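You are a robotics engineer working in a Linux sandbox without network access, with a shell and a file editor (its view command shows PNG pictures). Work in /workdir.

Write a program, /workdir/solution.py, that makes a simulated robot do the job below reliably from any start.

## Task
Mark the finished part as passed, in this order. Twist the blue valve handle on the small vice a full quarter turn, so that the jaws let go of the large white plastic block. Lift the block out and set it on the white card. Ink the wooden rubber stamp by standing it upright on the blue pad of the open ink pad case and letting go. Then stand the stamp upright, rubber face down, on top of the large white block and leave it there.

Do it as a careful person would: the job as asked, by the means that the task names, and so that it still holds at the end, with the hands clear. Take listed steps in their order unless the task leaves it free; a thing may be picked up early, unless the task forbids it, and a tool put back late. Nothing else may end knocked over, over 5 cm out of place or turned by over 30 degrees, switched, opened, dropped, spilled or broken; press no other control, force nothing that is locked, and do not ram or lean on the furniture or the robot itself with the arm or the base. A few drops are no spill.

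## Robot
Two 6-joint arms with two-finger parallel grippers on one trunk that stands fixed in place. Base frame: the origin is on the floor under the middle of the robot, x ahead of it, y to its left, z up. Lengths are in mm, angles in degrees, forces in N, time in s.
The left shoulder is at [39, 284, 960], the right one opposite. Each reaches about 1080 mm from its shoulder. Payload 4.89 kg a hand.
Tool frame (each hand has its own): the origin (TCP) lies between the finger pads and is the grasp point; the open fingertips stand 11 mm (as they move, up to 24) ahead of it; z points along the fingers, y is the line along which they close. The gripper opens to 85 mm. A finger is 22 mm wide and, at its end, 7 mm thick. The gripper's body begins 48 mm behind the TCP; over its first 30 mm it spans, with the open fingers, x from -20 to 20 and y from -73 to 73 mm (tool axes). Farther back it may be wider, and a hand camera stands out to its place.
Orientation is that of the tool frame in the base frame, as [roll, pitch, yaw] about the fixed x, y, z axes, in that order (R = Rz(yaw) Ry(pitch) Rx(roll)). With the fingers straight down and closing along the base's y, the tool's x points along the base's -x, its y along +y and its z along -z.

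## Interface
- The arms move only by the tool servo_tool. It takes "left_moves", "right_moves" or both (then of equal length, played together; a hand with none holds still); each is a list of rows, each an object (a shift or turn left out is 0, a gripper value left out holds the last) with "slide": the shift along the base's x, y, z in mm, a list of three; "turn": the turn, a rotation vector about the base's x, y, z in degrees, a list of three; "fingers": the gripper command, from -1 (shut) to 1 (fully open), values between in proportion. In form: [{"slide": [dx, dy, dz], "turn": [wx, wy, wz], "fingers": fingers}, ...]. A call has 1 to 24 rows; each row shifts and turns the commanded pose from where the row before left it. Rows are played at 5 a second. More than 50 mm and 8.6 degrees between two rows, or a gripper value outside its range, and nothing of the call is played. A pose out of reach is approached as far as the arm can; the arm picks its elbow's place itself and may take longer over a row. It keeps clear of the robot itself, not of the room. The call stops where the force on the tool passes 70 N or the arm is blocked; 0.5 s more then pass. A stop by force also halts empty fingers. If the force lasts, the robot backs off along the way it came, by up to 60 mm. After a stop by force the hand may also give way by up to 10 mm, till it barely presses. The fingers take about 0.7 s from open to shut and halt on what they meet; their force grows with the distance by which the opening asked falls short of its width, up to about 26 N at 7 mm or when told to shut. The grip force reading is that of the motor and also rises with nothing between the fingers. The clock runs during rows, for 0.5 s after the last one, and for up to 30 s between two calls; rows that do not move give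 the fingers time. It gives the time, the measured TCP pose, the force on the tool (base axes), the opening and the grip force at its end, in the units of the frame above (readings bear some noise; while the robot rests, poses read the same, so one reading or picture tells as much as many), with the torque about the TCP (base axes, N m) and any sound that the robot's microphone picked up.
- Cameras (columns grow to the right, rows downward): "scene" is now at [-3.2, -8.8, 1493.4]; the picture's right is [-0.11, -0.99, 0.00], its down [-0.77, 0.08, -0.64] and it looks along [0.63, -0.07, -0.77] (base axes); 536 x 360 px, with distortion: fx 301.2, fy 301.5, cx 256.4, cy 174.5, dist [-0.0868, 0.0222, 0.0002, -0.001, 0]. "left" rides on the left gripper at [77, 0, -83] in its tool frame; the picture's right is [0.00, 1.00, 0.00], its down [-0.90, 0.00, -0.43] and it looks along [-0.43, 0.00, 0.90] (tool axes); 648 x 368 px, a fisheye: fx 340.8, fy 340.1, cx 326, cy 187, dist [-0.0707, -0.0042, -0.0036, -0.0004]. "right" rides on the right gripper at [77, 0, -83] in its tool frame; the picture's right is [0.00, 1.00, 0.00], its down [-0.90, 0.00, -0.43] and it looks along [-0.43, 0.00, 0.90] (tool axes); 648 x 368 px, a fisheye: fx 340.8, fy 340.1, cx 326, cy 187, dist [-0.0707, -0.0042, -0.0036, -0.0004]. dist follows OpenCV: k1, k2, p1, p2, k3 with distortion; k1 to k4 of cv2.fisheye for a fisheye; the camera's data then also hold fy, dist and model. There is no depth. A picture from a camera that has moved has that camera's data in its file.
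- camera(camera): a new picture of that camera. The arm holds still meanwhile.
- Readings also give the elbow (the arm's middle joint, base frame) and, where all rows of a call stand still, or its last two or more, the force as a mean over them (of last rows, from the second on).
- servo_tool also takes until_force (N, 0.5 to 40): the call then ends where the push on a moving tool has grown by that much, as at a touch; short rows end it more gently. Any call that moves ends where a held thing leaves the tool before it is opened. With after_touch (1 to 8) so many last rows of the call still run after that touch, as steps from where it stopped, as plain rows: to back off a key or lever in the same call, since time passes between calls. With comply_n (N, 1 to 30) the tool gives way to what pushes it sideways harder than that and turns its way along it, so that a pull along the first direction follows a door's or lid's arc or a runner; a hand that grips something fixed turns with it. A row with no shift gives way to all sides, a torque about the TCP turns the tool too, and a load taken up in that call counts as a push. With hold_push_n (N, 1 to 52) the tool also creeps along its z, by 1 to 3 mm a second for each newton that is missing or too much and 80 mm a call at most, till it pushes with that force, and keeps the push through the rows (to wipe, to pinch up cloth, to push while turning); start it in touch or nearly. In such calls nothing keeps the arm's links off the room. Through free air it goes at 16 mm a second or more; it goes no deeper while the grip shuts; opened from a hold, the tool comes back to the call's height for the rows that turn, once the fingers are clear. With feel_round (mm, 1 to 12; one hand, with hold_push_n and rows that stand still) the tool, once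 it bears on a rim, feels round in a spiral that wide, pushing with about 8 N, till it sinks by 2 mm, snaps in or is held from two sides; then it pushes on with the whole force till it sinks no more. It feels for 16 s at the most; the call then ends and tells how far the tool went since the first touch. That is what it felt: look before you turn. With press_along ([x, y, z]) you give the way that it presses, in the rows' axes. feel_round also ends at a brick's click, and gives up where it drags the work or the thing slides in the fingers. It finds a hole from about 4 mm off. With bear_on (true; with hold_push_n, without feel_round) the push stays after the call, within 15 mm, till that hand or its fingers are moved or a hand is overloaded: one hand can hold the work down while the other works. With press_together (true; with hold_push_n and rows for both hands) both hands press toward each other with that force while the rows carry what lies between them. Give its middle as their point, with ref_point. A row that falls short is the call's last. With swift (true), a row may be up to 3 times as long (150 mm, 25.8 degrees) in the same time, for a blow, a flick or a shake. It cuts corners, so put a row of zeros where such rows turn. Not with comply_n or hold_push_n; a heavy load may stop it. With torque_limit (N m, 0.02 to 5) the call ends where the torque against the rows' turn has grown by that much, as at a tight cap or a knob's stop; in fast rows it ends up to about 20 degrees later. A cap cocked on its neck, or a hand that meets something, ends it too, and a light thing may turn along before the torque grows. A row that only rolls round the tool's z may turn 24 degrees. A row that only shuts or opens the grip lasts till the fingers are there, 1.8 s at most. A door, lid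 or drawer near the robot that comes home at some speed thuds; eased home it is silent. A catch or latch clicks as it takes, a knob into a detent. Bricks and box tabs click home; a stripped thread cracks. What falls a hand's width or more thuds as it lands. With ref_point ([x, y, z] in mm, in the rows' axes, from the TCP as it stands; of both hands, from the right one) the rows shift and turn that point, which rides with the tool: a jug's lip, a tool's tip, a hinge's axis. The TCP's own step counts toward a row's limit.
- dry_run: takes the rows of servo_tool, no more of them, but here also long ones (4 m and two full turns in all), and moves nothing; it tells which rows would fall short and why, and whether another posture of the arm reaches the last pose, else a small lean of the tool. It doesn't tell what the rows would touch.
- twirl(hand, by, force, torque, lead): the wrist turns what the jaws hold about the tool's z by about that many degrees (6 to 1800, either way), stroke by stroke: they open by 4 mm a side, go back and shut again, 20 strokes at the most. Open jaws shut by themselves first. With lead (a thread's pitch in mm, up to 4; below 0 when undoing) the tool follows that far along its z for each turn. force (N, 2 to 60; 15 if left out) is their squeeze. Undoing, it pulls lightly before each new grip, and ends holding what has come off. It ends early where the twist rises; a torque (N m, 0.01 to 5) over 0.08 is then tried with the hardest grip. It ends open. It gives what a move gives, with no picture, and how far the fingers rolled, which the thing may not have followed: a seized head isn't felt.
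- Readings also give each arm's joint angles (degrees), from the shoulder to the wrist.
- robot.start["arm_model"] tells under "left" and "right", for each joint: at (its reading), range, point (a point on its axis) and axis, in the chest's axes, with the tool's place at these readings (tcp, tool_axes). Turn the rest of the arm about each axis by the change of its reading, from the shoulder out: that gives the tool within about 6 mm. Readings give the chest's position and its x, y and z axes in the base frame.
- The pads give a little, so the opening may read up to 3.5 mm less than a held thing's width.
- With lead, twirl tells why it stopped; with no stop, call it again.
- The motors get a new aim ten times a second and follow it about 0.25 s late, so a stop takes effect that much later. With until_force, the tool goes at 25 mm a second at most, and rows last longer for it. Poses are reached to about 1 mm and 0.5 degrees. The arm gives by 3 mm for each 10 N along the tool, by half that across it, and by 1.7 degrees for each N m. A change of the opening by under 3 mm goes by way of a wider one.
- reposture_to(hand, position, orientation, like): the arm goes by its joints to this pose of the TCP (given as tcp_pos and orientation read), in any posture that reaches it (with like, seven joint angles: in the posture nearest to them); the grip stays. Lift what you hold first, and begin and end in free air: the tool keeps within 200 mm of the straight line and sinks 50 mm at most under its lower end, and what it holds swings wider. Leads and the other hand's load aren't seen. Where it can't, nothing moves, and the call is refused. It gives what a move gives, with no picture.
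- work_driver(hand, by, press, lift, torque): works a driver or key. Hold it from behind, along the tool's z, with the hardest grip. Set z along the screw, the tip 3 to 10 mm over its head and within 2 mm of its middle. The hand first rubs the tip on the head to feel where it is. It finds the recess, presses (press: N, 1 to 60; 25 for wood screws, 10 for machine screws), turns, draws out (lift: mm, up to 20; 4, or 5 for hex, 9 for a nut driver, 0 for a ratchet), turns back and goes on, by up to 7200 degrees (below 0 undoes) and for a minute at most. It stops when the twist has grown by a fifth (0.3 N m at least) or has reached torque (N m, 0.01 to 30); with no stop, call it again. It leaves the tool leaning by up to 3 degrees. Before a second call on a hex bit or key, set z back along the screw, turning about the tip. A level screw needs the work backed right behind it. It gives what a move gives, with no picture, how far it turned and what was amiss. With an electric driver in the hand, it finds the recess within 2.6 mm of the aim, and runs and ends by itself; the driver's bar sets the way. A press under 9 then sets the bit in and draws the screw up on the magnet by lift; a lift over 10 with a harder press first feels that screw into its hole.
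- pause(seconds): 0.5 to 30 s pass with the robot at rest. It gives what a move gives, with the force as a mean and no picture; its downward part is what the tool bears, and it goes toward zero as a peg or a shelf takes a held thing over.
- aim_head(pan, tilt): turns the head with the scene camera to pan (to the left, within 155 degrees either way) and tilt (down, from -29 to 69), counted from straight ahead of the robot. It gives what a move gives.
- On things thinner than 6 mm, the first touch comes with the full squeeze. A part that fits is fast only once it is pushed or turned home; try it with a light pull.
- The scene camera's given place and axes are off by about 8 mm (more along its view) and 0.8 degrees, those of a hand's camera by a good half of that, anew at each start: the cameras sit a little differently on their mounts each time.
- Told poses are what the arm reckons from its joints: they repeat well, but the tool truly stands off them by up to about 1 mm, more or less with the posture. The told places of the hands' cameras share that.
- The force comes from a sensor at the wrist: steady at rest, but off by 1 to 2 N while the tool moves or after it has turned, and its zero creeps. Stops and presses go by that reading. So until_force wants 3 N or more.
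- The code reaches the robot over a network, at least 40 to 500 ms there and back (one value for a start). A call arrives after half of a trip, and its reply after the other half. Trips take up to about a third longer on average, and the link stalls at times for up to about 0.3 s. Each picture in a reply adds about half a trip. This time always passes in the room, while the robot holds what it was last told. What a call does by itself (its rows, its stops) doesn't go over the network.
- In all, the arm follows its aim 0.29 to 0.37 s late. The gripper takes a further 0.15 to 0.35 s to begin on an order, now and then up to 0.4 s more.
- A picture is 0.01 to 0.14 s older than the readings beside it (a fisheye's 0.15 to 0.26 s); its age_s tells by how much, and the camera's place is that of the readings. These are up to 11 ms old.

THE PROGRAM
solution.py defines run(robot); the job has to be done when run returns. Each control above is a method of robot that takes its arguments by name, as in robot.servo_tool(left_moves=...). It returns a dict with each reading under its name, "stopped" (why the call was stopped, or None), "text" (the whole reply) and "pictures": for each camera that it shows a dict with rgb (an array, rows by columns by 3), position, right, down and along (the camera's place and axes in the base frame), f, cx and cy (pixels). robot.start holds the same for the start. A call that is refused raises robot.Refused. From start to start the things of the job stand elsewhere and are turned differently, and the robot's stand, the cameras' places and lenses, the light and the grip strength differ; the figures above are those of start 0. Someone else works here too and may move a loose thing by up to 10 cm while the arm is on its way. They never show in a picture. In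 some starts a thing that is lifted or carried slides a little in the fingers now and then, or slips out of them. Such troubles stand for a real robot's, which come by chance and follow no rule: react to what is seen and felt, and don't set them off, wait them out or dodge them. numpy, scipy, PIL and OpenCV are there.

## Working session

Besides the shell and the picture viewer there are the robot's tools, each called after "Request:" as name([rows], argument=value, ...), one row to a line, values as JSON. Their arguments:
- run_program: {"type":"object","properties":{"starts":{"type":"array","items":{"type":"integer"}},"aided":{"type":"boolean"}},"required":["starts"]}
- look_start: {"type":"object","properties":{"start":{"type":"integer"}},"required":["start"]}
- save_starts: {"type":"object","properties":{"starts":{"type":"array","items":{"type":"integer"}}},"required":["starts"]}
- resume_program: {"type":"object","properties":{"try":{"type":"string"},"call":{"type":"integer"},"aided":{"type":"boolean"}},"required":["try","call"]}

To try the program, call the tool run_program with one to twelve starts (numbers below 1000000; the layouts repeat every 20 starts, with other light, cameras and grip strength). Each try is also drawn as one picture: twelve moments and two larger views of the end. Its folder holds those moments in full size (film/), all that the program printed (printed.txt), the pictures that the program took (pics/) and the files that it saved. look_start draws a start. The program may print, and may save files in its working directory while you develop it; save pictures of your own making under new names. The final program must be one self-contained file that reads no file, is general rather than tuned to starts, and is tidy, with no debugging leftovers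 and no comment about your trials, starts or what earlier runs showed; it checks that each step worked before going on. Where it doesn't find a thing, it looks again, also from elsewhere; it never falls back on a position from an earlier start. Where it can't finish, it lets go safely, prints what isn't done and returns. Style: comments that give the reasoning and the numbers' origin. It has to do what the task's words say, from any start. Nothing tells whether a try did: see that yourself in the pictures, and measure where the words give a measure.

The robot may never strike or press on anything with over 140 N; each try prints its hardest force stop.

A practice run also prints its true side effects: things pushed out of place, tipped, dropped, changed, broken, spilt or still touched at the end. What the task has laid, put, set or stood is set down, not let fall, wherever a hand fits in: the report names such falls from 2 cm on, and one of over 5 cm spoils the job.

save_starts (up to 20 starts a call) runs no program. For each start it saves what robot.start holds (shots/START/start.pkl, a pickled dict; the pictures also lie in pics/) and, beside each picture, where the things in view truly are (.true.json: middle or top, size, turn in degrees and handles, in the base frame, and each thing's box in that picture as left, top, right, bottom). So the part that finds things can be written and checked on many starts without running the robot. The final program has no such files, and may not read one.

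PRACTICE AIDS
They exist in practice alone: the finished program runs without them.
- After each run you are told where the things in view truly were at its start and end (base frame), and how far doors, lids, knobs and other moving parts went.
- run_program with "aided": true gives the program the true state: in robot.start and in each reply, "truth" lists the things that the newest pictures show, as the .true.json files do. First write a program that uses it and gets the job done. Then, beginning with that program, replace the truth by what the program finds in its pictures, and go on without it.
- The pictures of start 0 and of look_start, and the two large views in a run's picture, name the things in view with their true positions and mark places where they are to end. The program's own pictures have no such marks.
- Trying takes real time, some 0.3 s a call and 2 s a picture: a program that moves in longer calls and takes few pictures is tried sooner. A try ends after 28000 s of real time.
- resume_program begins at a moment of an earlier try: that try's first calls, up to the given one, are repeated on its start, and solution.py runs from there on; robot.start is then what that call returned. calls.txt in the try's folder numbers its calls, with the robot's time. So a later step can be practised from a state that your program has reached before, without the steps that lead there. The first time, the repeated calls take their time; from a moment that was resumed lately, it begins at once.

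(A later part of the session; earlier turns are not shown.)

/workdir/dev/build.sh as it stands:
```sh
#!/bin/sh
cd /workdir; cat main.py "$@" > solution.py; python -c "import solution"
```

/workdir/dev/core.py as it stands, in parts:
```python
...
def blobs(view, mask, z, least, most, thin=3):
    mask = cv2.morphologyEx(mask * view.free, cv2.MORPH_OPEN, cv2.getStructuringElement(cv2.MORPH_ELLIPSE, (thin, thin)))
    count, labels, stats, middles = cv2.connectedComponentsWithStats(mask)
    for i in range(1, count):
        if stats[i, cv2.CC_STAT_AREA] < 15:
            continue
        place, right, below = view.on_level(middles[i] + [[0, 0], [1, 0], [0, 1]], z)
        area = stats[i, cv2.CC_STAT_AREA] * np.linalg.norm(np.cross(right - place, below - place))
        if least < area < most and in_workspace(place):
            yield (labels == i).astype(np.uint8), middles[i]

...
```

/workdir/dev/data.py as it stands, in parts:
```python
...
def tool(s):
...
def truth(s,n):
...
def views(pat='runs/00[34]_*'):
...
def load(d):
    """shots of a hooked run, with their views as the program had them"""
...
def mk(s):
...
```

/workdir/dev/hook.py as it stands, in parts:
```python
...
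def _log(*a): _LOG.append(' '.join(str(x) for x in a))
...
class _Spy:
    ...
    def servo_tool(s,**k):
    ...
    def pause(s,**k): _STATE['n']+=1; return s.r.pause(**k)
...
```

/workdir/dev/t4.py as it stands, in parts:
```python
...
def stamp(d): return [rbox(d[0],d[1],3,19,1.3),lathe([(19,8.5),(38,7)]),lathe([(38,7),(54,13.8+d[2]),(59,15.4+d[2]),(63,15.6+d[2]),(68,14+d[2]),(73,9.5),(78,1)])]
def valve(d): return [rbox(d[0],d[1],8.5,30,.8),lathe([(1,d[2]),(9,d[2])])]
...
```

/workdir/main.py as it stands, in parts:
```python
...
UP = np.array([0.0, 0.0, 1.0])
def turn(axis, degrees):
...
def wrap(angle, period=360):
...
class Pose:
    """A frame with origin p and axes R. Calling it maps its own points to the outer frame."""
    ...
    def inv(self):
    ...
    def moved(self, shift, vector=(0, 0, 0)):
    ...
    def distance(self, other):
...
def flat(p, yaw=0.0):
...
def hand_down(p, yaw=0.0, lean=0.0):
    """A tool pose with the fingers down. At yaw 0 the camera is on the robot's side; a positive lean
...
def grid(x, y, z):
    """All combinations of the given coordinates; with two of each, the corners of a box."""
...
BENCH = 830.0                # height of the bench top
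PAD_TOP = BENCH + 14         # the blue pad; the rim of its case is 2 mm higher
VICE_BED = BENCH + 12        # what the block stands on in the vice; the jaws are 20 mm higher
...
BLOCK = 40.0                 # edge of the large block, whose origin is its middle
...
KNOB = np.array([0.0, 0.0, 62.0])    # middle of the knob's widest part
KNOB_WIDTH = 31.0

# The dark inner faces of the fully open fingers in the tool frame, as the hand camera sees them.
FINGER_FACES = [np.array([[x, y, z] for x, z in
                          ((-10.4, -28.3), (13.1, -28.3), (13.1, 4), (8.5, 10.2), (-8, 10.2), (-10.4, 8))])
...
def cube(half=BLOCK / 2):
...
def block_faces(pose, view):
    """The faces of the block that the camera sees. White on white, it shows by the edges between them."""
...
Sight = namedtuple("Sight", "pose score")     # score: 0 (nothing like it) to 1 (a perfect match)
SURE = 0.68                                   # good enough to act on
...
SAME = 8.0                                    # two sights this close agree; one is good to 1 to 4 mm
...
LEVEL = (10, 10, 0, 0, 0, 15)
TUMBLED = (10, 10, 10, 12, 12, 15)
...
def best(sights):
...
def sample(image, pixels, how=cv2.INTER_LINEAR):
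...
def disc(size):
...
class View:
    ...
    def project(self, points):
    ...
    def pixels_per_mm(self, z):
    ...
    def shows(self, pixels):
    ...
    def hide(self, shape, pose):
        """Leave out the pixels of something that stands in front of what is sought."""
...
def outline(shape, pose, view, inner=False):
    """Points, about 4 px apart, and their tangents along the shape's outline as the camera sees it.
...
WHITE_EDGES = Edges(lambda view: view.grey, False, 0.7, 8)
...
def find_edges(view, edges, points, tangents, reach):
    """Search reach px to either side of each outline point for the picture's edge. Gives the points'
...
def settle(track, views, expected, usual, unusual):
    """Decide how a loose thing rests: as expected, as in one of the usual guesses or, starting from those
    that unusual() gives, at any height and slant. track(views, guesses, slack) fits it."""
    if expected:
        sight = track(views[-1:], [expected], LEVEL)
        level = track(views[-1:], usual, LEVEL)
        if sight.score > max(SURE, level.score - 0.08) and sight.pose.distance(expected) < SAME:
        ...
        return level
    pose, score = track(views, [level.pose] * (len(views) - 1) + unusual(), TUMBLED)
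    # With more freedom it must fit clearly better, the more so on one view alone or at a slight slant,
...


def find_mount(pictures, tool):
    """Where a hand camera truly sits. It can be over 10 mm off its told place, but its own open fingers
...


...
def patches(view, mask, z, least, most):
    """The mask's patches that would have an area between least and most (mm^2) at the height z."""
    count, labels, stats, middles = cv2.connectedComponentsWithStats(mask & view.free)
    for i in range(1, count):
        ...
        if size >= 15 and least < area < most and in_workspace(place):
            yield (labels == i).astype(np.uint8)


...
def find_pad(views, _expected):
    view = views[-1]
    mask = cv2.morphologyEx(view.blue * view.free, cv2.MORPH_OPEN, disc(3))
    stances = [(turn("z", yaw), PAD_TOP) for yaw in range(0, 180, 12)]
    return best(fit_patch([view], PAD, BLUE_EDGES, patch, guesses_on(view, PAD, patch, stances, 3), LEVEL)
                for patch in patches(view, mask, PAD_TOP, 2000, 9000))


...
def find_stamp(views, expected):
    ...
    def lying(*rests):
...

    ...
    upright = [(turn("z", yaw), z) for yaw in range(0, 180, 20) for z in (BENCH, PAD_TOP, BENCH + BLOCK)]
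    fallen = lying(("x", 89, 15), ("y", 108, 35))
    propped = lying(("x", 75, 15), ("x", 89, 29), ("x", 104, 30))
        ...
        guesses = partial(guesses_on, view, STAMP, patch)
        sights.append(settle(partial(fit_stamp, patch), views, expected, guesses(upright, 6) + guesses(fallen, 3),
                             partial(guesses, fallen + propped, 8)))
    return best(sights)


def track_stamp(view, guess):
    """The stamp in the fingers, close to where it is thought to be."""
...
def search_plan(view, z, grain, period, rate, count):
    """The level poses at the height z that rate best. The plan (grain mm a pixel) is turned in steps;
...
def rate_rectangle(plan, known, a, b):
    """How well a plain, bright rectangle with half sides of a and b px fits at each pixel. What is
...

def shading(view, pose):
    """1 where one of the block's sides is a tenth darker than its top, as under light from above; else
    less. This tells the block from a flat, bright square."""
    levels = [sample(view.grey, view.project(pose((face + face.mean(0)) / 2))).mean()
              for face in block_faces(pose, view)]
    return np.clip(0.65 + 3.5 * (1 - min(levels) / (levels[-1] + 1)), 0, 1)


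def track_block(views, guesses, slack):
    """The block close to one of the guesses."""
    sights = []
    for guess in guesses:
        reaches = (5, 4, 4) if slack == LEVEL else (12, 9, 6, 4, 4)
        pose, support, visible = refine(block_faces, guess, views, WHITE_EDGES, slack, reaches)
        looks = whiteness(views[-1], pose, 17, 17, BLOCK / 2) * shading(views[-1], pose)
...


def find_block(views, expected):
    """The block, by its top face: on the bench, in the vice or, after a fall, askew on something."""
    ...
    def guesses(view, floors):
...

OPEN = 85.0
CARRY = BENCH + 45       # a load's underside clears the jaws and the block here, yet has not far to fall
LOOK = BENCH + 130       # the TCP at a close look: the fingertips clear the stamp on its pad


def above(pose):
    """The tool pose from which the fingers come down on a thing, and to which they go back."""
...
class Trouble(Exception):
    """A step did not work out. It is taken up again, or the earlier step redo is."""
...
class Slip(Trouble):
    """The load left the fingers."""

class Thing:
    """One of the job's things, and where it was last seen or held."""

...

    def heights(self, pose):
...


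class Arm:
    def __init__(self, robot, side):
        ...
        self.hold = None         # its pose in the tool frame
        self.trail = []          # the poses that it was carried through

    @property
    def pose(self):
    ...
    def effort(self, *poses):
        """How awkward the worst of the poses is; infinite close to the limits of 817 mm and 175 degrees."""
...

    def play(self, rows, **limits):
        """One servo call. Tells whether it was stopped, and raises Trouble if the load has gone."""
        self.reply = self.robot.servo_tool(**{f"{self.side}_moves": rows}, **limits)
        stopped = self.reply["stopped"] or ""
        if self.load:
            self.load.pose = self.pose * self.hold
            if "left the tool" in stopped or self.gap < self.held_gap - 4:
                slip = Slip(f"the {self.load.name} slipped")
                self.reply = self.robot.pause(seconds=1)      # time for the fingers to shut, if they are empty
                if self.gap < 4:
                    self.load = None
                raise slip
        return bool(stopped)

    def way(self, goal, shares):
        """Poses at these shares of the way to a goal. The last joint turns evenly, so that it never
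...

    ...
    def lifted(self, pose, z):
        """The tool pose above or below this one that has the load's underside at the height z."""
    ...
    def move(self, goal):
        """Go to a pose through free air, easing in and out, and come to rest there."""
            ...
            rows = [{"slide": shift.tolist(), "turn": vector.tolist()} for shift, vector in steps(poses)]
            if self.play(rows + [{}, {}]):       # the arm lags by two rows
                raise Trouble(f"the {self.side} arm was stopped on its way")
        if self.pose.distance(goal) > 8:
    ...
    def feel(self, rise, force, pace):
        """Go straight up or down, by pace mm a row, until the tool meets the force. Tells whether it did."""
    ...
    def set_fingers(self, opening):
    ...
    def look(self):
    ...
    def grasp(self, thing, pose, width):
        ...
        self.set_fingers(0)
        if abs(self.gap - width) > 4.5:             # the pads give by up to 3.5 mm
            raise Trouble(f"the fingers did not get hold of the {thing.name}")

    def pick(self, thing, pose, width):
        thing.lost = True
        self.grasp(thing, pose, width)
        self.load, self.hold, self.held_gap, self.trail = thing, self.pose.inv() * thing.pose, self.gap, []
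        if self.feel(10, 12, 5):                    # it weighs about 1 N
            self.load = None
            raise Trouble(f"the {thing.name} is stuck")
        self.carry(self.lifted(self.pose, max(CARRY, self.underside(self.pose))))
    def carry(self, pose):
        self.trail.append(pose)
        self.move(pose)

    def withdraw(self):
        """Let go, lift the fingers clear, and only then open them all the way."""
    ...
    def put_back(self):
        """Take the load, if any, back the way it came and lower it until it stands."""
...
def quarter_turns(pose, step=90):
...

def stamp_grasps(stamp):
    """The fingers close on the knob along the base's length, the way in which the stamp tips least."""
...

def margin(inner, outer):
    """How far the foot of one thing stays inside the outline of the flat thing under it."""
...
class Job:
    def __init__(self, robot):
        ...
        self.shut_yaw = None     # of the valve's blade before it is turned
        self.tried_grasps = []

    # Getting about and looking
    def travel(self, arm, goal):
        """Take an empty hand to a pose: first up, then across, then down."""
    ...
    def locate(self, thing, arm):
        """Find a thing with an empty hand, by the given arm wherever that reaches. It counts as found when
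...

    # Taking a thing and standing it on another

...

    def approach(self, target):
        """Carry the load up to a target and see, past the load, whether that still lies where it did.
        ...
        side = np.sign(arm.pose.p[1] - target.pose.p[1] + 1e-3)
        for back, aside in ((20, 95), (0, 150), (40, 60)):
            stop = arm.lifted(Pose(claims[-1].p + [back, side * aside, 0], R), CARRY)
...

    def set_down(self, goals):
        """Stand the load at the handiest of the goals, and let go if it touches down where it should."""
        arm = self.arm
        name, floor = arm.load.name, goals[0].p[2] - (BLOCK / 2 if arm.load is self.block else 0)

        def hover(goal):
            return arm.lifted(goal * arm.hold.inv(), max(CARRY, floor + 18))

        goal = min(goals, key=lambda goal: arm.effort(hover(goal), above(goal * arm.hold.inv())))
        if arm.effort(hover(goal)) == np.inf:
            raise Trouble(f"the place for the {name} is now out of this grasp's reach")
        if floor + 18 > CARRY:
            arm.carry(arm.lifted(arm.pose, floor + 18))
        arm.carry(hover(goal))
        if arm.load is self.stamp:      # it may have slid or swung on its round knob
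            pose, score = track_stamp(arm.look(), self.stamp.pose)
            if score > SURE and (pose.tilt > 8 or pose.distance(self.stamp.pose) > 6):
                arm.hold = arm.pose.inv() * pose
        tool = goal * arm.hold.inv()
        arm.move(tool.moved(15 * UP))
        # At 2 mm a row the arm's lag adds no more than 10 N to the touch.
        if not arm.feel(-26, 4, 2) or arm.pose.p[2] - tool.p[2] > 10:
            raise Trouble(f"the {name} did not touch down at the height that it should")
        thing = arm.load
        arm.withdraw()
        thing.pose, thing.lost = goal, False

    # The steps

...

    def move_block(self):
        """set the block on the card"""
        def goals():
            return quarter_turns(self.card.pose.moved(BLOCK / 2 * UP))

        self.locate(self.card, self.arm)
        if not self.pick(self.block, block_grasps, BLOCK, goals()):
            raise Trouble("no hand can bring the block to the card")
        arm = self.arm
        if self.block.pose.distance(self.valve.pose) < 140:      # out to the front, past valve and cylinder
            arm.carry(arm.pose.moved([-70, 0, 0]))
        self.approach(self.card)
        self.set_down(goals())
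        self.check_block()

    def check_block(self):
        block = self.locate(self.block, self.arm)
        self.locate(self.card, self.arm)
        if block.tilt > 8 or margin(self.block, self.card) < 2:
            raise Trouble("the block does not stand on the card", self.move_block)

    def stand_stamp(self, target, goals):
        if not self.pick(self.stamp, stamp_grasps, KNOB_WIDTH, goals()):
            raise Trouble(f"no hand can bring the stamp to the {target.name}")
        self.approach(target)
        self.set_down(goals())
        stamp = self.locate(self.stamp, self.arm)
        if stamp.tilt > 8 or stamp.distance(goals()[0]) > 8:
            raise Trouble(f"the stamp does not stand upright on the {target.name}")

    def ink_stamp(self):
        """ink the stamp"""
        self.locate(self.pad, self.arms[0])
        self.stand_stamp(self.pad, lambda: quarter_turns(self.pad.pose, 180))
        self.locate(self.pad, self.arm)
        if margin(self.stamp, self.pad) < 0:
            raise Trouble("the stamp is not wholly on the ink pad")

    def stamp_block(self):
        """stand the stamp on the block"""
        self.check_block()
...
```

View /workdir/dev/m.png

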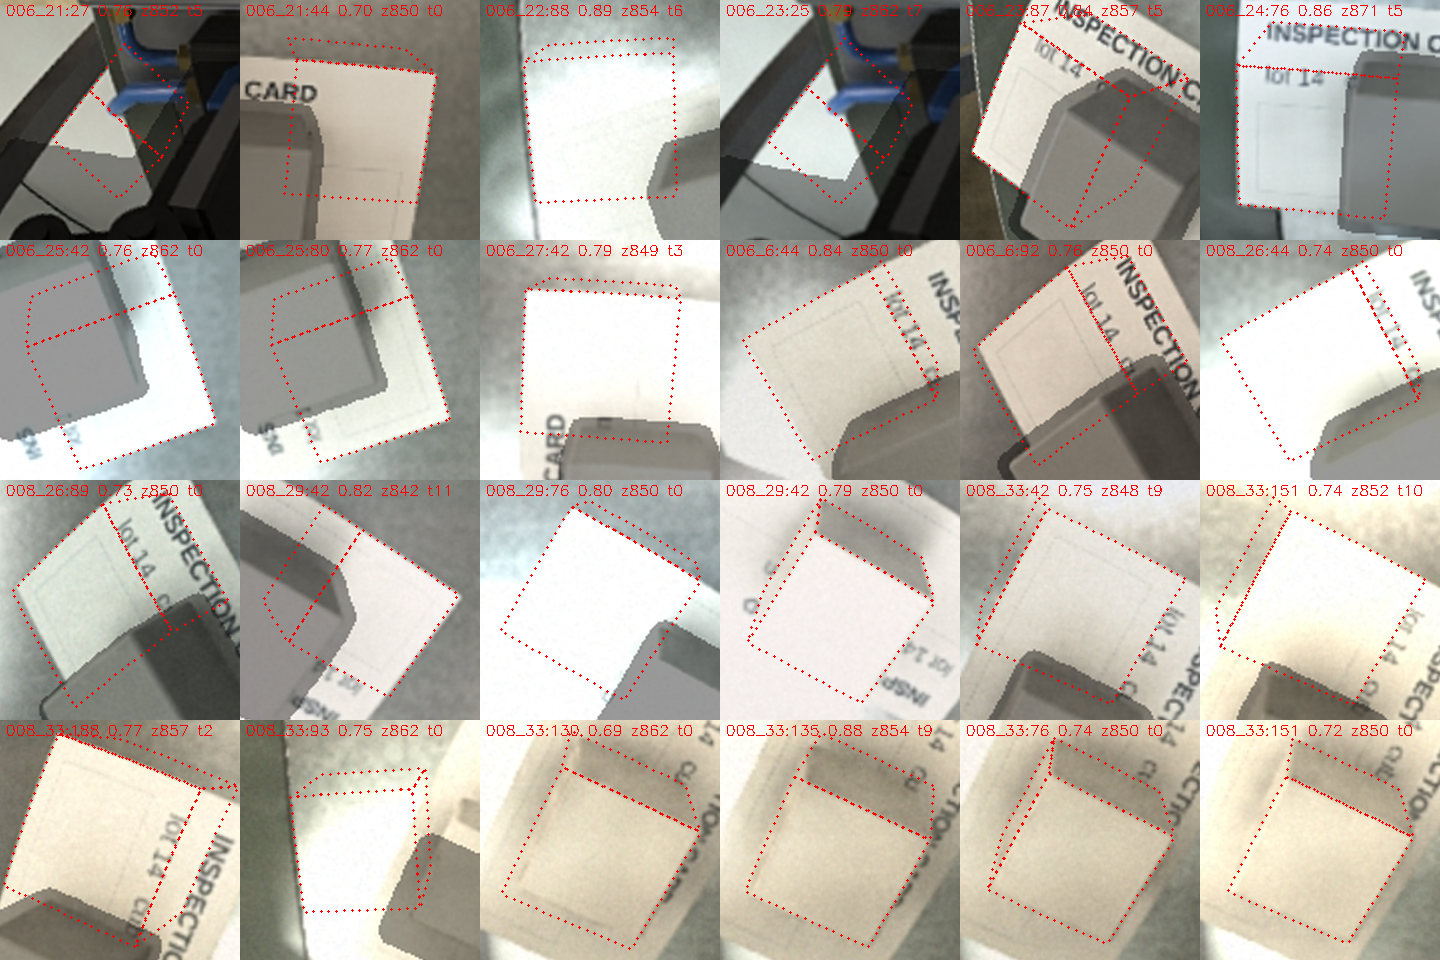

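```bash
cd /workdir && cat > dev/t19.py <<'E'
from data import *
import main
def feats(v,P):
    faces=block_faces(P,v); pts,tg=outline(faces,P,v,True)
    px,out,off,w,vis=find_edges(v,WHITE_EDGES,pts,tg,4)
    on=(abs(off)<1.5)&(w>0)
    al=out[:,::-1]*[-1,1]; k=np.arange(-8,9)[:,None]
    e=px+out*off[:,None]
    sg=np.sign((sample(v.grey,(e-out)[:,None]+al[:,None]*k)-sample(v.grey,(e+out)[:,None]+al[:,None]*k)).mean(1))*on
    st=(sg!=0)&((sg==np.roll(sg,4))|(sg==np.roll(sg,-4)))
    L=[]
    for f in faces:
        a,b=np.meshgrid(np.linspace(.12,.88,9),np.linspace(.12,.88,9)); a=a.reshape(-1,1);b=b.reshape(-1,1)
        q=f[0]+a*(f[1]-f[0])+b*(f[2]-f[0]); g=sample(v.grey,v.project(P(q)))
        area=cv2.contourArea(cv2.convexHull(v.project(P(f)).astype(np.float32)))
        L.append((area,np.median(g),g.std()))
    top=L[-1]; side=max(L[:-1]) if len(L)>1 else top
    return [on.sum()/vis.sum(),st.sum()/vis.sum(),vis.mean(),side[0]/top[0],side[1]/top[1],side[2]/side[1],top[2]/top[1],top[1]]
T=[];F=[]
for d in sorted(glob.glob('runs/00[568]*')):
    for s in load(d):
        t=s['truth'] and truth(s,'block')
        if s['tag']!='block' or not t or t['tilt']>3: continue
        v=mk(s); P=flat(t['centre'],t['yaw'])
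        if np.linalg.norm((tool(s).p-P.p)[:2])>130: continue
        r=track_block([v],[P],LEVEL); T.append([r.score]+feats(v,r.pose))
        v.hide(cube(),P); r=find_block([v],None)
        if r.score>.55: F.append([r.score]+feats(v,r.pose))
print('score on steady vis sidearea ratio sidestd topstd top')
for A in (T,F): print(len(A)); print(np.percentile(A,[0,3,10,50,90,97,100],axis=0))
E
python dev/t19.py
```

```text
score on steady vis sidearea ratio sidestd topstd top
67
[[  0.     0.59   0.48   0.57   0.2    0.5    0.02   0.   173.36]
 [  0.6    0.72   0.65   0.64   0.21   0.51   0.02   0.   185.06]
 [  0.76   0.78   0.7    0.88   0.23   0.56   0.03   0.   192.56]
 [  0.9    0.9    0.86   1.     0.29   0.68   0.04   0.01 224.86]
 [  0.97   0.97   0.93   1.     0.45   0.81   0.1    0.05 254.64]
 [  0.98   0.98   0.98   1.     0.49   0.9    0.11   0.05 255.46]
 [  0.99   0.99   0.99   1.     0.58   1.08   0.12   0.06 255.71]]
51
[[  0.56   0.55   0.38   0.47   0.08   0.32   0.04   0.   150.89]
 [  0.56   0.57   0.39   0.53   0.09   0.34   0.04   0.01 187.23]
 [  0.58   0.59   0.48   0.58   0.1    0.47   0.05   0.03 200.02]
 [  0.69   0.7    0.64   0.77   0.2    0.78   0.12   0.07 235.01]
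 [  0.8    0.86   0.8    1.     1.04   1.     0.29   0.12 254.51]
 [  0.85   0.9    0.88   1.     1.21   1.02   0.47   0.28 254.97]
 [  0.89   0.93   0.91   1.     1.21   1.07   0.53   0.43 255.19]]
```

```bash
cd /workdir && cat > dev/t20.py <<'E'
from data import *
def feats(v,P):
    faces=block_faces(P,v); L=[]
    for f in faces:
        a,b=np.meshgrid(np.linspace(.15,.85,9),np.linspace(.15,.85,9)); a=a.reshape(-1,1);b=b.reshape(-1,1)
        q=f[0]+a*(f[1]-f[0])+b*(f[2]-f[0]); px=v.project(P(q)); g=sample(v.grey,px); g=g[v.shows(px)] if v.shows(px).sum()>5 else g
        area=cv2.contourArea(cv2.convexHull(v.project(P(f)).astype(np.float32)))
        pts,tg=outline([f],P,v,True); _,_,off,w,vis=find_edges(v,WHITE_EDGES,pts,tg,4)
        L.append((area,np.median(g),g.std(),((abs(off)<1.5)&(w>0)).mean()))
    top=L[-1]; side=min(L[:-1],key=lambda l:l[1]) if len(L)>1 else top
    return [side[0]/top[0],side[1]/top[1],side[2]/side[1],top[2]/top[1],side[3],top[3]]
T=[];F=[];K=[]
for d in sorted(glob.glob('runs/00[568]*')):
    for s in load(d):
        t=s['truth'] and truth(s,'block')
        if s['tag']!='block' or not t or t['tilt']>3 or s['n']==93: continue
        v=mk(s); P=flat(t['centre'],t['yaw'])
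        if np.linalg.norm((tool(s).p-P.p)[:2])>130: continue
        r=track_block([v],[P],LEVEL); T.append([r.score]+feats(v,r.pose))
        G=[top.moved(-20*UP) for z in (BENCH,VICE_BED) for top in search_plan(v,z+40,1.5,90,lambda p,k:rate_rectangle(p,k,13,13),6)]
        R=[track_block([v],[g],LEVEL) for g in G]; f=best(x for x in R if x.pose.distance(P)>20); h=best(x for x in R if 6<x.pose.distance(P)<=20); g=best(x for x in R if x.pose.distance(P)<=6)
        F.append([f.score]+feats(v,f.pose))
        if r.score<.8 or f.score>r.score-.15 or h.score>r.score-.08 or g.score<r.score-.05: print(s['run'],s['n'],'true',np.array(T[-1]),'found %.2f'%g.score,'false',np.array(F[-1]),'height %.2f'%h.score)
print('score sidearea ratio sidestd topstd sideon topon')
for A in (T,[f for f in F if f[0]>.5]): print(len(A)); print(np.percentile(A,[0,3,10,50,90,97,100],axis=0))
E
python dev/t20.py
```

```text
006_22 101 true [0.75 0.49 0.56 0.04 0.01 0.83 0.68] found 0.75 false [0.41 1.04 0.54 0.17 0.02 0.38 0.52] height 0.64
006_25 80 true [0.86 0.23 0.77 0.04 0.01 0.83 0.72] found 0.88 false [0.81 0.33 1.03 0.2  0.04 0.33 0.77] height 0.73
006_27 76 true [0.79 0.3  0.89 0.04 0.02 0.86 0.73] found 0.81 false [0.54 0.29 0.81 0.15 0.03 0.5  0.54] height 0.71
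006_6 44 true [0.81 0.08 0.75 0.05 0.03 0.8  0.89] found 0.81 false [0.72 0.11 0.94 0.1  0.05 0.9  0.72] height 0.59
006_6 81 true [0.75 0.09 0.73 0.05 0.02 0.72 0.67] found 0.75 false [0.49 1.09 0.43 0.17 0.05 0.34 0.61] height 0.54
008_28 43 true [0.91 0.29 0.73 0.04 0.   0.84 0.74] found 0.91 false [0.51 0.13 0.96 0.03 0.02 0.69 0.59] height 0.87
008_29 42 true [0.79 0.24 0.62 0.03 0.   1.   0.67] found 0.79 false [0.61 0.12 0.59 0.04 0.04 0.57 0.64] height 0.79
008_29 76 true [0.86 0.21 0.71 0.03 0.   0.86 0.42] found 0.00 false [0.74 0.09 0.69 0.04 0.   0.62 0.53] height 0.78
008_33 76 true [0.74 0.25 0.71 0.03 0.05 0.7  0.73] found 0.74 false [0.6  0.47 0.28 0.27 0.04 0.46 0.82] height 0.53
008_33 95 true [0.78 0.43 0.66 0.07 0.04 0.86 0.36] found 0.00 false [0.59 0.59 0.44 0.44 0.03 0.64 0.6 ] height 0.00
008_33 130 true [0.59 0.25 0.73 0.03 0.04 0.63 0.61] found 0.60 false [0.57 0.59 0.48 0.38 0.04 0.52 0.76] height 0.69
008_33 135 true [0.76 0.27 0.71 0.03 0.05 0.84 0.67] found 0.76 false [0.5  0.45 0.3  0.18 0.05 0.44 0.74] height 0.71
008_33 151 true [0.72 0.28 0.75 0.03 0.05 0.73 0.77] found 0.73 false [0.48 1.   1.   0.06 0.06 0.75 0.75] height 0.65
008_33 176 true [0.6  0.26 0.73 0.03 0.05 0.58 0.61] found 0.59 false [0.46 1.   1.   0.06 0.06 0.7  0.7 ] height 0.27
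008_35 52 true [0.87 0.3  0.68 0.05 0.01 0.95 0.8 ] found 0.67 false [0.6  0.17 0.45 0.11 0.06 0.64 0.66] height 0.82
008_35 84 true [0.92 0.27 0.65 0.05 0.01 0.95 0.9 ] found 0.92 false [0.51 0.15 0.52 0.15 0.05 0.53 0.53] height 0.91
score sidearea ratio sidestd topstd sideon topon
66
[[0.59 0.08 0.5  0.02 0.   0.58 0.36]
 [0.72 0.2  0.5  0.02 0.   0.63 0.58]
 [0.77 0.22 0.55 0.03 0.   0.76 0.67]
 [0.91 0.28 0.67 0.04 0.01 0.87 0.86]
 [0.97 0.44 0.77 0.09 0.04 0.99 0.99]
 [0.98 0.49 0.89 0.1  0.05 1.   1.  ]
 [0.99 0.58 0.9  0.11 0.05 1.   1.  ]]
35
[[0.5  0.09 0.17 0.03 0.   0.18 0.38]
 [0.51 0.11 0.28 0.03 0.   0.33 0.39]
 [0.51 0.12 0.36 0.05 0.01 0.38 0.47]
 [0.59 0.29 0.59 0.13 0.04 0.54 0.57]
 [0.71 1.17 0.94 0.35 0.06 0.64 0.8 ]
 [0.74 1.24 1.   0.54 0.08 0.69 0.84]
 [0.81 1.55 1.03 0.85 0.08 0.9  0.84]]
```

```bash
cd /workdir && python - <<'E'
s=open('main.py').read()
def rep(a,b):
    global s
    assert s.count(a)==1,(s.count(a),a)
    s=s.replace(a,b)
def between(a,b,new):
    global s
    i=s.index(a); j=s.index(b,i) if b else len(s)
    s=s[:i]+new+s[j:]

between('    pose, score = track(views, [level.pose] *','def find_mount','''    pose, score = track(views, [level.pose] + unusual(), TUMBLED)
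    # With more freedom it must fit clearly better: by far on one view, which cannot tell the height and
    # gives a mere lead, or at a slight slant, for which there is little to lean on.
    trust = 0.92 if len(views) > 1 and abs(pose.tilt - level.pose.tilt) > 11 else 0.72
    if trust * score < level.score:
        pose, trust = level.pose, 1
    pose, score = track(views[-1:], [pose], LEVEL)      # the newest view has the last word on the place
    return Sight(pose, trust * score)


''')
between('def shading','def track_block','''def shading(view, pose):
    """1 where the block's darkest side is even to a tenth, and a tenth darker than its top, as under light
    from above. This tells the block from a flat, bright square."""
    def greys(face):
        inner = 0.7 * face + 0.3 * face.mean(0)
        return sample(view.grey, view.project(pose(grid(*np.linspace(inner.min(0), inner.max(0), 6).T))))

    faces = [greys(face) for face in block_faces(pose, view)]
    side, top = min(faces, key=np.median), faces[-1]
    darker = 1 - np.median(side) / (np.median(top) + 1)
    return np.clip(0.65 + 3.5 * darker, 0, 1) * np.clip(1.2 - 2 * side.std() / (side.mean() + 1), 0.7, 1)


''')
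rep('''cv2.connectedComponentsWithStats(mask & view.free)''','''cv2.connectedComponentsWithStats(mask)''')
rep('''            yield (labels == i).astype(np.uint8)''','''            yield (labels == i) * view.free''')
rep('''    mask = cv2.morphologyEx(view.blue * view.free, cv2.MORPH_OPEN, disc(3))
    stances = [(turn("z", yaw), PAD_TOP)''','''    mask = cv2.morphologyEx(view.blue * view.free, cv2.MORPH_OPEN, disc(3))
    mask = cv2.morphologyEx(mask, cv2.MORPH_CLOSE, disc(30 * view.pixels_per_mm(PAD_TOP)))      # across the stamp
    stances = [(turn("z", yaw), PAD_TOP)''')
rep('''KNOB_WIDTH = 31.0
''','''KNOB_WIDTH = 31.0
NECK = np.array([0.0, 0.0, 31.0])    # about its centre of mass
NECK_WIDTH = 16.0
''')
rep('''class Thing:''','''class Stuck(Trouble):
    """A thing does not come up with the hand."""


class Thing:''')
rep('''        self.trail = []          # the poses that it was carried through
''','''        self.width = 0.0         # its width between the fingers
        self.trail = []          # the poses that it was carried through
''')
between('    def play(self','    def way(','''    def play(self, rows, **limits):
        """One servo call. Tells why it was stopped, if it was, and raises Slip if the load has gone."""
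        self.reply = self.robot.servo_tool(**{f"{self.side}_moves": rows}, **limits)
        stopped = self.reply["stopped"] or ""
        if self.load:
            self.load.pose = self.pose * self.hold
            if LOAD_GONE in stopped or self.gap < self.width - GIVE:
                slip = Slip(f"the {self.load.name} slipped")
                self.reply = self.robot.pause(seconds=1)      # time for the fingers to shut, if they are empty
                self.load, self.width = self.load if self.gap > GIVE else None, self.gap
                raise slip
        return stopped

''')
rep('''OPEN = 85.0
''','''OPEN = 85.0
GIVE = 4.5               # a gap this close to a thing's width holds it: the pads give by up to 3.5 mm
LOAD_GONE = "left the tool"      # the robot's words for a slip
''')
rep('''            if self.play(rows + [{}, {}]):       # the arm lags by two rows
                raise''','''            stopped = self.play(rows + [{}, {}])      # the arm lags by two rows
            if LOAD_GONE in stopped:                  # late word of a slip that the gap has told already
                return self.move(goal)
            if stopped:
                raise''')
rep('''        if abs(self.gap - width) > 4.5:             # the pads give by up to 3.5 mm
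''','''        if abs(self.gap - width) > GIVE:
''')
rep('''self.load, self.hold, self.held_gap, self.trail = thing, self.pose.inv() * thing.pose, self.gap, []''','''self.load, self.hold, self.width, self.trail = thing, self.pose.inv() * thing.pose, width, []''')
rep('''raise Trouble(f"the {thing.name} is stuck")''','''raise Stuck(f"the {thing.name} is stuck")''')
rep('''        self.trail.append(pose)
        self.move(pose)
''','''        self.move(pose)
        self.trail.append(pose)
''')
between('def stamp_grasps','def margin','''def fallen(stamp):
    return stamp.tilt > 35


def heading(stamp):
    """The way in which the knob of a fallen stamp points."""
    return np.degrees(np.arctan2(stamp.R[1, 2], stamp.R[0, 2]))


def knob_grasps(stamp):
    """The fingers close on the knob along the base's length, the way in which the stamp tips least."""
    if not fallen(stamp):
        return [stamp * hand_down(KNOB, yaw, lean) for yaw in (90, -90) for lean in (0, 30)]
    # A fallen stamp is taken at a slant from beyond its knob, so that the hand slants the other way when
    # the stamp is upright. The knob goes near the fingertips, which then just clear what it lies on.
    return [hand_down(stamp(KNOB) + 2.5 * UP, heading(stamp) + skew, lean - stamp.tilt) * Pose([0, 0, -11])
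            for skew in (0, 13, -13) for lean in (45, 55)]


def neck_grasps(stamp):
    """The grasps of a fallen stamp that need least room; the fingertips go 13 mm below the neck's middle."""
    return [hand_down(stamp(NECK) + 11 * UP, heading(stamp) + yaw) for yaw in (0, 180)]


def stands_at(pose, goal):
    return pose.tilt < 8 and pose.distance(goal) < SAME


''')
s=s.replace('''    fallen = lying(("x", 89, 15), ("y", 108, 35))''','''    on_bench = lying(("x", 89, 15), ("y", 108, 35))''').replace('guesses(fallen, 3)','guesses(on_bench, 3)').replace('fallen + propped','on_bench + propped')
rep('''        self.tried_grasps = []
''','''        self.stamp_home = None   # where the stamp first stood: a spot known to be clear
        self.tried_grasps = []   # since the last one that held
''')
between('    # Taking a thing and standing it on another','    def approach','''    def find_dropped(self):
        """Find what has left the fingers by mishap. It comes first, as it may lie on the card, pad or block."""
        for thing in (self.stamp, self.block):
            if thing.pose and thing.lost:
                self.locate(thing, self.arm)

    # Taking a thing and standing it on another

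    def plan(self, pose, grasps, goals):
        """The cost, arm and grasp of the easiest way to bring a thing from its pose to one of the goals."""
        def cost(arm, grasp):
            tools = [goal * pose.inv() * grasp for goal in goals]
            slant = sum(1 + tool.R[2, 2] + abs(tool.R[2, 1]) for tool in (grasp, tools[0]))
            tried = sum(grasp.distance(old) < 15 and abs(grasp.R[:, 1] @ old.R[:, 1]) > 0.99
                        for old in self.tried_grasps)
            return (arm.effort(grasp, above(grasp)) + min(arm.effort(tool, above(tool)) for tool in tools)
                    + 10 * slant + 4 * tried + 1.5 * (arm is not self.arm))

        options = [(cost(arm, grasp), arm, grasp) for arm in self.arms for grasp in grasps(pose)]
        return min(options, key=lambda option: option[0])

    def pick(self, thing, grasps, width, goals):
        """Find a thing and lift it, by a grasp that can bring it to one of the goals."""
        arm = self.arm
        for _ in self.arms:      # the last look is to be that of the hand that grips
            cost, arm, grasp = self.plan(self.locate(thing, arm), grasps, goals)
            if arm is self.arm or cost == np.inf:
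                break
        self.tried_grasps.append(grasp)
        if cost == np.inf:
            raise Trouble(f"no hand can bring the {thing.name} to its place")
        self.travel(arm, above(grasp))
        arm.grasp(thing, grasp, width)
        self.tried_grasps.clear()
        arm.lift(thing, width)

''')
rep('''    def pick(self, thing, pose, width):
        thing.lost = True
        self.grasp(thing, pose, width)
''','''    def lift(self, thing, width):
        """Take up the thing that is in the fingers, gently at first."""
        thing.lost = True
''')
between('    def set_down','    # The steps','''    def set_down(self, goals):
        """Stand the load at the handiest of the goals, and let go if it touches down where it should."""
        arm, thing = self.arm, self.arm.load
        height = max(CARRY, thing.heights(goals[0]).min() + 18)

        def hover(goal):
            return arm.lifted(goal * arm.hold.inv(), height)

        goal = min(goals, key=lambda goal: arm.effort(hover(goal), above(goal * arm.hold.inv())))
        if arm.effort(hover(goal)) == np.inf:
            raise Trouble(f"the place for the {thing.name} is now out of this grasp's reach")
        arm.carry(arm.lifted(arm.pose, height))
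        arm.carry(hover(goal))
        if thing is self.stamp:      # it may have slid or swung on its knob; the look is good to 4 mm and 4 degrees
            pose, score = track_stamp(arm.look(), thing.pose)
            if score > SURE and not stands_at(thing.pose.inv() * pose, Pose()):
                arm.hold = arm.pose.inv() * pose
        tool = goal * arm.hold.inv()
        arm.move(tool.moved(15 * UP))
        # At 2 mm a row the arm's lag adds no more than 10 N to the touch.
        if not arm.feel(-26, 4, 2) or arm.pose.p[2] - tool.p[2] > 10:
            raise Trouble(f"the {thing.name} did not touch down at the height that it should")
        thing.pose, thing.lost = goal, False
        arm.withdraw()

''')
between('    def move_block',None,'''    def move_block(self):
        """set the block on the card"""
        def goals():
            return quarter_turns(self.card.pose.moved(BLOCK / 2 * UP))

        self.locate(self.card, self.arm)
        try:
            self.pick(self.block, block_grasps, BLOCK, goals())
        except Stuck as stuck:
            raise Trouble("the vice still holds the block", self.open_vice) from stuck
        if self.block.pose.distance(self.valve.pose) < 140:      # out to the front, past valve and cylinder
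            self.arm.carry(self.arm.pose.moved([-70, 0, 0]))
        self.approach(self.card)
        self.set_down(goals())
        self.check_block()

    def check_block(self):
        block = self.locate(self.block, self.arm)
        self.locate(self.card, self.arm)
        if block.tilt > 8 or margin(self.block, self.card) < 2:
            raise Trouble("the block does not stand on the card", self.move_block)

    def free_stamp(self, goals):
        """Lay a fallen stamp that is hemmed in, or points an awkward way, where it first stood."""
        turns = [turn("z", yaw) @ self.stamp.pose.R for yaw in range(0, 360, 45)]
        spots = [Pose(self.stamp_home.p - R @ NECK, R) for R in turns]
        spots = [spot.moved((BENCH - self.stamp.heights(spot).min()) * UP) for spot in spots]
        spots = sorted(spots, key=lambda spot: self.plan(spot, knob_grasps, goals)[0])[:3]
        self.pick(self.stamp, neck_grasps, NECK_WIDTH, spots)
        self.set_down(spots)

    def stand_stamp(self, target, goals):
        self.set_down(goals)
        if not stands_at(self.locate(self.stamp, self.arm), goals[0]):
            raise Trouble(f"the stamp does not stand upright on the {target.name}")

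    def ink_stamp(self):
        """ink the stamp"""
        def goals():
            return quarter_turns(self.pad.pose)[::2]

        self.locate(self.pad, self.arms[0])
        self.stamp_home = self.stamp_home or self.locate(self.stamp, self.arm)
        if fallen(self.stamp.pose) and len(self.tried_grasps) % 2:      # by turns with the grasps of its knob
            self.free_stamp(goals())
        self.pick(self.stamp, knob_grasps, KNOB_WIDTH, goals())
        self.approach(self.pad)
        self.stand_stamp(self.pad, goals())
        self.locate(self.pad, self.arm)
        if margin(self.stamp, self.pad) < 0:
            raise Trouble("the stamp is not wholly on the ink pad")

    def stamp_block(self):
        """stand the stamp on the block"""
        def goals():
            return quarter_turns(flat([*self.block.pose.p[:2], BENCH + BLOCK], self.block.pose.yaw))

        if stands_at(self.stamp.pose, goals()[0]):      # it slipped on its last few mm, and stands well
            return
        if fallen(self.stamp.pose) or self.stamp.pose.distance(self.block.pose) < 60:
            raise Trouble("the stamp has fallen over or hides the block", self.ink_stamp)
        self.check_block()
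        self.pick(self.stamp, knob_grasps, KNOB_WIDTH, goals())
        self.approach(self.block)
        if margin(self.block, self.card) < 0:
            raise Trouble("the block has been moved")
        self.stand_stamp(self.block, goals())


def run(robot):
    job = Job(robot)
    steps = [job.open_vice, job.move_block, job.ink_stamp, job.stamp_block]
    done, patience = 0, 24
    while done < len(steps) and patience > 0:
        try:
            job.find_dropped()
            steps[done]()
            done += 1
        except (Trouble, robot.Refused) as trouble:
            print(f"Trouble: {trouble}.")
            patience -= 1 if isinstance(trouble, Slip) else 2      # a slip comes by chance, the rest may stay
            done = steps.index(getattr(trouble, "redo", None) or steps[done])
            with suppress(Trouble, robot.Refused):
                job.arm.put_back()
                job.arm.withdraw()
    with suppress(Trouble, robot.Refused):
        job.travel(job.arm, job.arm.rest)
    print("Not done: " + "; ".join(step.__doc__ for step in steps[done:]) if steps[done:] else "Done.")
''')
open('main.py','w').write(s)
E
cat > dev/t21.py <<'E'
from data import *
import json
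for i in range(20):
    T={}
    for f in glob.glob(f'/workdir/shots/{i}/**/*.true.json',recursive=True):
        d=json.load(open(f))
        for t in (d if isinstance(d,list) else d.get('things',d)): T[t['name']+('_top' if 'top' in t else '')]=t
    g=lambda n:np.array(T[n].get('centre',T[n].get('top')))[:2]
    b,c,st,p=g('large plastic block'),g('inspection card'),g('rubber stamp'),g('ink pad_top')
    side=np.sign(b[1]-c[1]+1e-3)
    def dist(path): return min(np.linalg.norm(a+(e-a)*t-st) for a,e in zip(path,path[1:]) for t in np.linspace(0,1,30))
    print(i,'block',b,'card',c,'pad',p,'stamp',st,'d1 %.0f d2 %.0f'%(dist([b,b-[70,0],c+[20,95*side],c]),dist([c,c+[0,150*side]])),'s-p %.0f s-c %.0f p-c %.0f'%(np.linalg.norm(st-p),np.linalg.norm(st-c),np.linalg.norm(p-c)))
E
python dev/t21.py; python dev/ev.py block '00[568]'
```

```text
0 block [ 800. -110.] card [ 627. -154.] pad [683. 123.] stamp [474. 158.] d1 278 d2 223 s-p 212 s-c 347 p-c 283
1 block [ 800. -160.] card [ 580. -221.] pad [615. 180.] stamp [531. 428.] d1 558 d2 501 s-p 262 s-c 651 p-c 403
2 block [ 750. -110.] card [ 549. -180.] pad [559.  29.] stamp [532. 166.] d1 254 d2 197 s-p 140 s-c 346 p-c 209
3 block [800. -60.] card [ 574. -170.] pad [552. 314.] stamp [530. 438.] d1 517 d2 460 s-p 126 s-c 610 p-c 484
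4 block [ 750. -160.] card [ 544. -252.] pad [588.  71.] stamp [648. 311.] d1 470 d2 426 s-p 247 s-c 573 p-c 326
5 block [ 800. -110.] card [ 532. -188.] pad [692.  -6.] stamp [607. 271.] d1 368 d2 318 s-p 290 s-c 465 p-c 242
6 block [ 850. -110.] card [720. -51.] pad [588. 172.] stamp [656. 342.] d1 398 d2 398 s-p 183 s-c 398 p-c 259
7 block [ 750. -110.] card [541. -39.] pad [603.  83.] stamp [562. 248.] d1 288 d2 288 s-p 170 s-c 288 p-c 137
8 block [850. -60.] card [ 712. -100.] pad [735.  61.] stamp [590. 280.] d1 318 d2 260 s-p 263 s-c 399 p-c 163
9 block [ 800. -110.] card [ 626. -140.] pad [696. 309.] stamp [567. 487.] d1 538 d2 481 s-p 220 s-c 630 p-c 454
10 block [ 800. -110.] card [543. 130.] pad [630. 262.] stamp [531. 430.] d1 300 d2 300 s-p 195 s-c 300 p-c 158
11 block [750. -60.] card [484.  21.] pad [628. 146.] stamp [488. 187.] d1 166 d2 166 s-p 146 s-c 166 p-c 191
12 block [ 800. -110.] card [564. -94.] pad [664.  70.] stamp [507. 218.] d1 317 d2 317 s-p 216 s-c 317 p-c 192
13 block [ 750. -110.] card [ 619. -171.] pad [532.  26.] stamp [575. 209.] d1 292 d2 234 s-p 188 s-c 383 p-c 215
14 block [800. -60.] card [638. -87.] pad [670.  93.] stamp [638. 267.] d1 260 d2 204 s-p 177 s-c 354 p-c 183
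15 block [ 850. -160.] card [581.   3.] pad [555. 263.] stamp [609. 432.] d1 430 d2 430 s-p 177 s-c 430 p-c 261
16 block [ 799. -110.] card [ 591. -123.] pad [530.  73.] stamp [670. 328.] d1 361 d2 311 s-p 291 s-c 458 p-c 205
17 block [800. -60.] card [ 637. -156.] pad [598.  52.] stamp [690. 202.] d1 263 d2 215 s-p 176 s-c 362 p-c 212
18 block [ 800. -110.] card [ 565. -110.] pad [531. 228.] stamp [667. 227.] d1 256 d2 213 s-p 136 s-c 352 p-c 340
19 block [ 850. -110.] card [ 654. -194.] pad [582.  36.] stamp [624. 234.] d1 337 d2 280 s-p 202 s-c 429 p-c 241
005_8 94,94/42 92,92/57 86,86/44 83,84/47
006_20 96,95/47 91,91/54 80,80/41 83,83/43
006_21 96,96/45 92,92/69@44 90,90/51 88,88/45
006_22 88,88/56 90,90/68@42 83,82/64@88 74,74/44
006_23 94,94/43 95,95/68@42 79,80/60@76 98,93/55
006_24 97,97/42 93,93/67@42 91,91/48 94,94/55
006_25 91,91/48 91,91/65@42 86,86/53 90,90/52
006_27 92,92/47 93,93/56 81,81/53 94,94/62@87
006_6 93,93/62@27 85,85/89@44 75,75/40 96,96/55
008_26 90,90/66@27 91,91/85@44 89,89/69@78 99,99/63@89
008_28 87,87/47 91,91/69@43 88,88/62@79 85,85/48
008_29 92,92/46 78,78!13@42/63@42 85,78!14@76/80@76 86,86/65@87
008_31 97,97/53 92,92/45 82,82/56 86,86/54
008_33 94,94/81@25 85,85/54 74,74/41 96,96/64@87 74!46@93,74!46@93/74@93 79,44!76@95/44 69!12@130,69!12@130/47 87!5@135,76/41 71,71/52 78,63!6@176/55 98,98/64@188
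008_35 90,90/55 87,81!13@52/55 91,91/42 85,85/60@95
true>.68 0.9552238805970149 moved>.68 0.8955223880597015 FA>.5 0.6417910447761194 FA>.68 0.14925373134328357 s 0.41526860740054305
```

```bash
cd /workdir && python - <<'E'
s=open('main.py').read()
a='for back, aside in ((20, 95), (0, 150), (40, 60)):'
assert a in s
s=s.replace(a,'for back, aside in ((20, 95), (0, 150), (50, 60), (20, 95)):')
open('main.py','w').write(s)
E
cat > dev/stage.py <<'E'


# ---- development only: staged mishaps ----
_rng=np.random.default_rng()
_EV={k:[v[_rng.integers(len(v))]] for k,v in _MENU.items()}
def _phase(J): return 'block' if J.arm.load is J.block else _STATE.get('phase')
def _off(lo,hi):
    a=_rng.uniform(0,6.3); return _rng.uniform(lo,hi)*np.array([np.cos(a),np.sin(a),0])
_ap=Job.approach
def _ap2(J,target):
    ph={'card':'block','ink pad':'ink','block':'top'}[target.name]
    if not _EV.get(ph): return _ap(J,target)
    ev=_EV[ph].pop(); arm=J.arm; th=arm.load
    if ev=='moved':
        d=_off(30,100); target.pose=target.pose.moved(d,[0,0,_rng.uniform(-25,25)]); _log('STAGE',ph,ev,np.round(d)); return _ap(J,target)
    lid=[t for t in _STATE['truths'].values() if t['name']=='ink pad' and 'centre' in t]
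    pad=[t for t in _STATE['truths'].values() if t['name']=='ink pad' and 'top' in t]
    pp=np.array(pad[0]['top']) if pad else target.pose.p
    place={'rim':pp+_off(30,55),'lid':(2*np.array(lid[0]['centre'])-pp if lid else pp)+_off(0,35),'pad':pp+_off(0,15),'jaws':J.valve.pose.p+[-50,85,0]+_off(8,25),
           'plate':J.valve.pose.p+[-100,85,0]+_off(0,15),'near':target.pose.p+_off(45,70),'on':target.pose.p+_off(5,20),'free':(arm.pose.p+target.pose.p)/2}[ev.split('+')[0]]
    for _ in range(200):
        R=turn('z',_rng.uniform(0,360))@arm.pose.R@turn('y',-42 if '+tip' in ev else 0)
        P=arm.lifted(Pose(place,R),885)
        if arm.effort(P,P.moved(-45*UP))<np.inf and (th is not J.block or abs(wrap(P.yaw-180))<60): break
    else: _log('STAGE infeasible',ev); return _ap(J,target)
    _log('STAGE',ph,ev,np.round(place))
    arm.move(arm.lifted(arm.pose,885)); arm.move(P); arm.feel(-45,3,3)
    arm.load=None; arm.set_fingers(OPEN); _r=arm.robot.pause(seconds=1); raise Slip('staged '+ev)
Job.approach=_ap2
_pl=Job.plan
def _pl2(J,pose,grasps,goals):
    if _EV.get('grasp') and grasps is knob_grasps and pose is J.stamp.pose:
        _EV['grasp'].pop(); d=_off(15,100); J.stamp.pose=pose=pose.moved(d); _log('STAGE grasp moved',np.round(d))
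    return _pl(J,pose,grasps,goals)
Job.plan=_pl2
_cam=_Spy.camera
def _cam2(s,camera):
    r=_cam(s,camera); T=_STATE.setdefault('truths',{})
    for t in list(s.start.get('truth') or [])*(not T)+list(r.get('truth') or []): T[t['name'],'top' in t]=t
    return r
_Spy.camera=_cam2
E
echo "
_MENU={'block':['jaws','plate','moved'],'ink':['rim','lid+tip','pad+tip','rim+tip'],'top':['near+tip','on','moved','near']}" > dev/menu.py; dev/build.sh dev/hook.py dev/menu.py dev/stage.py
```

```text
(no output)
```

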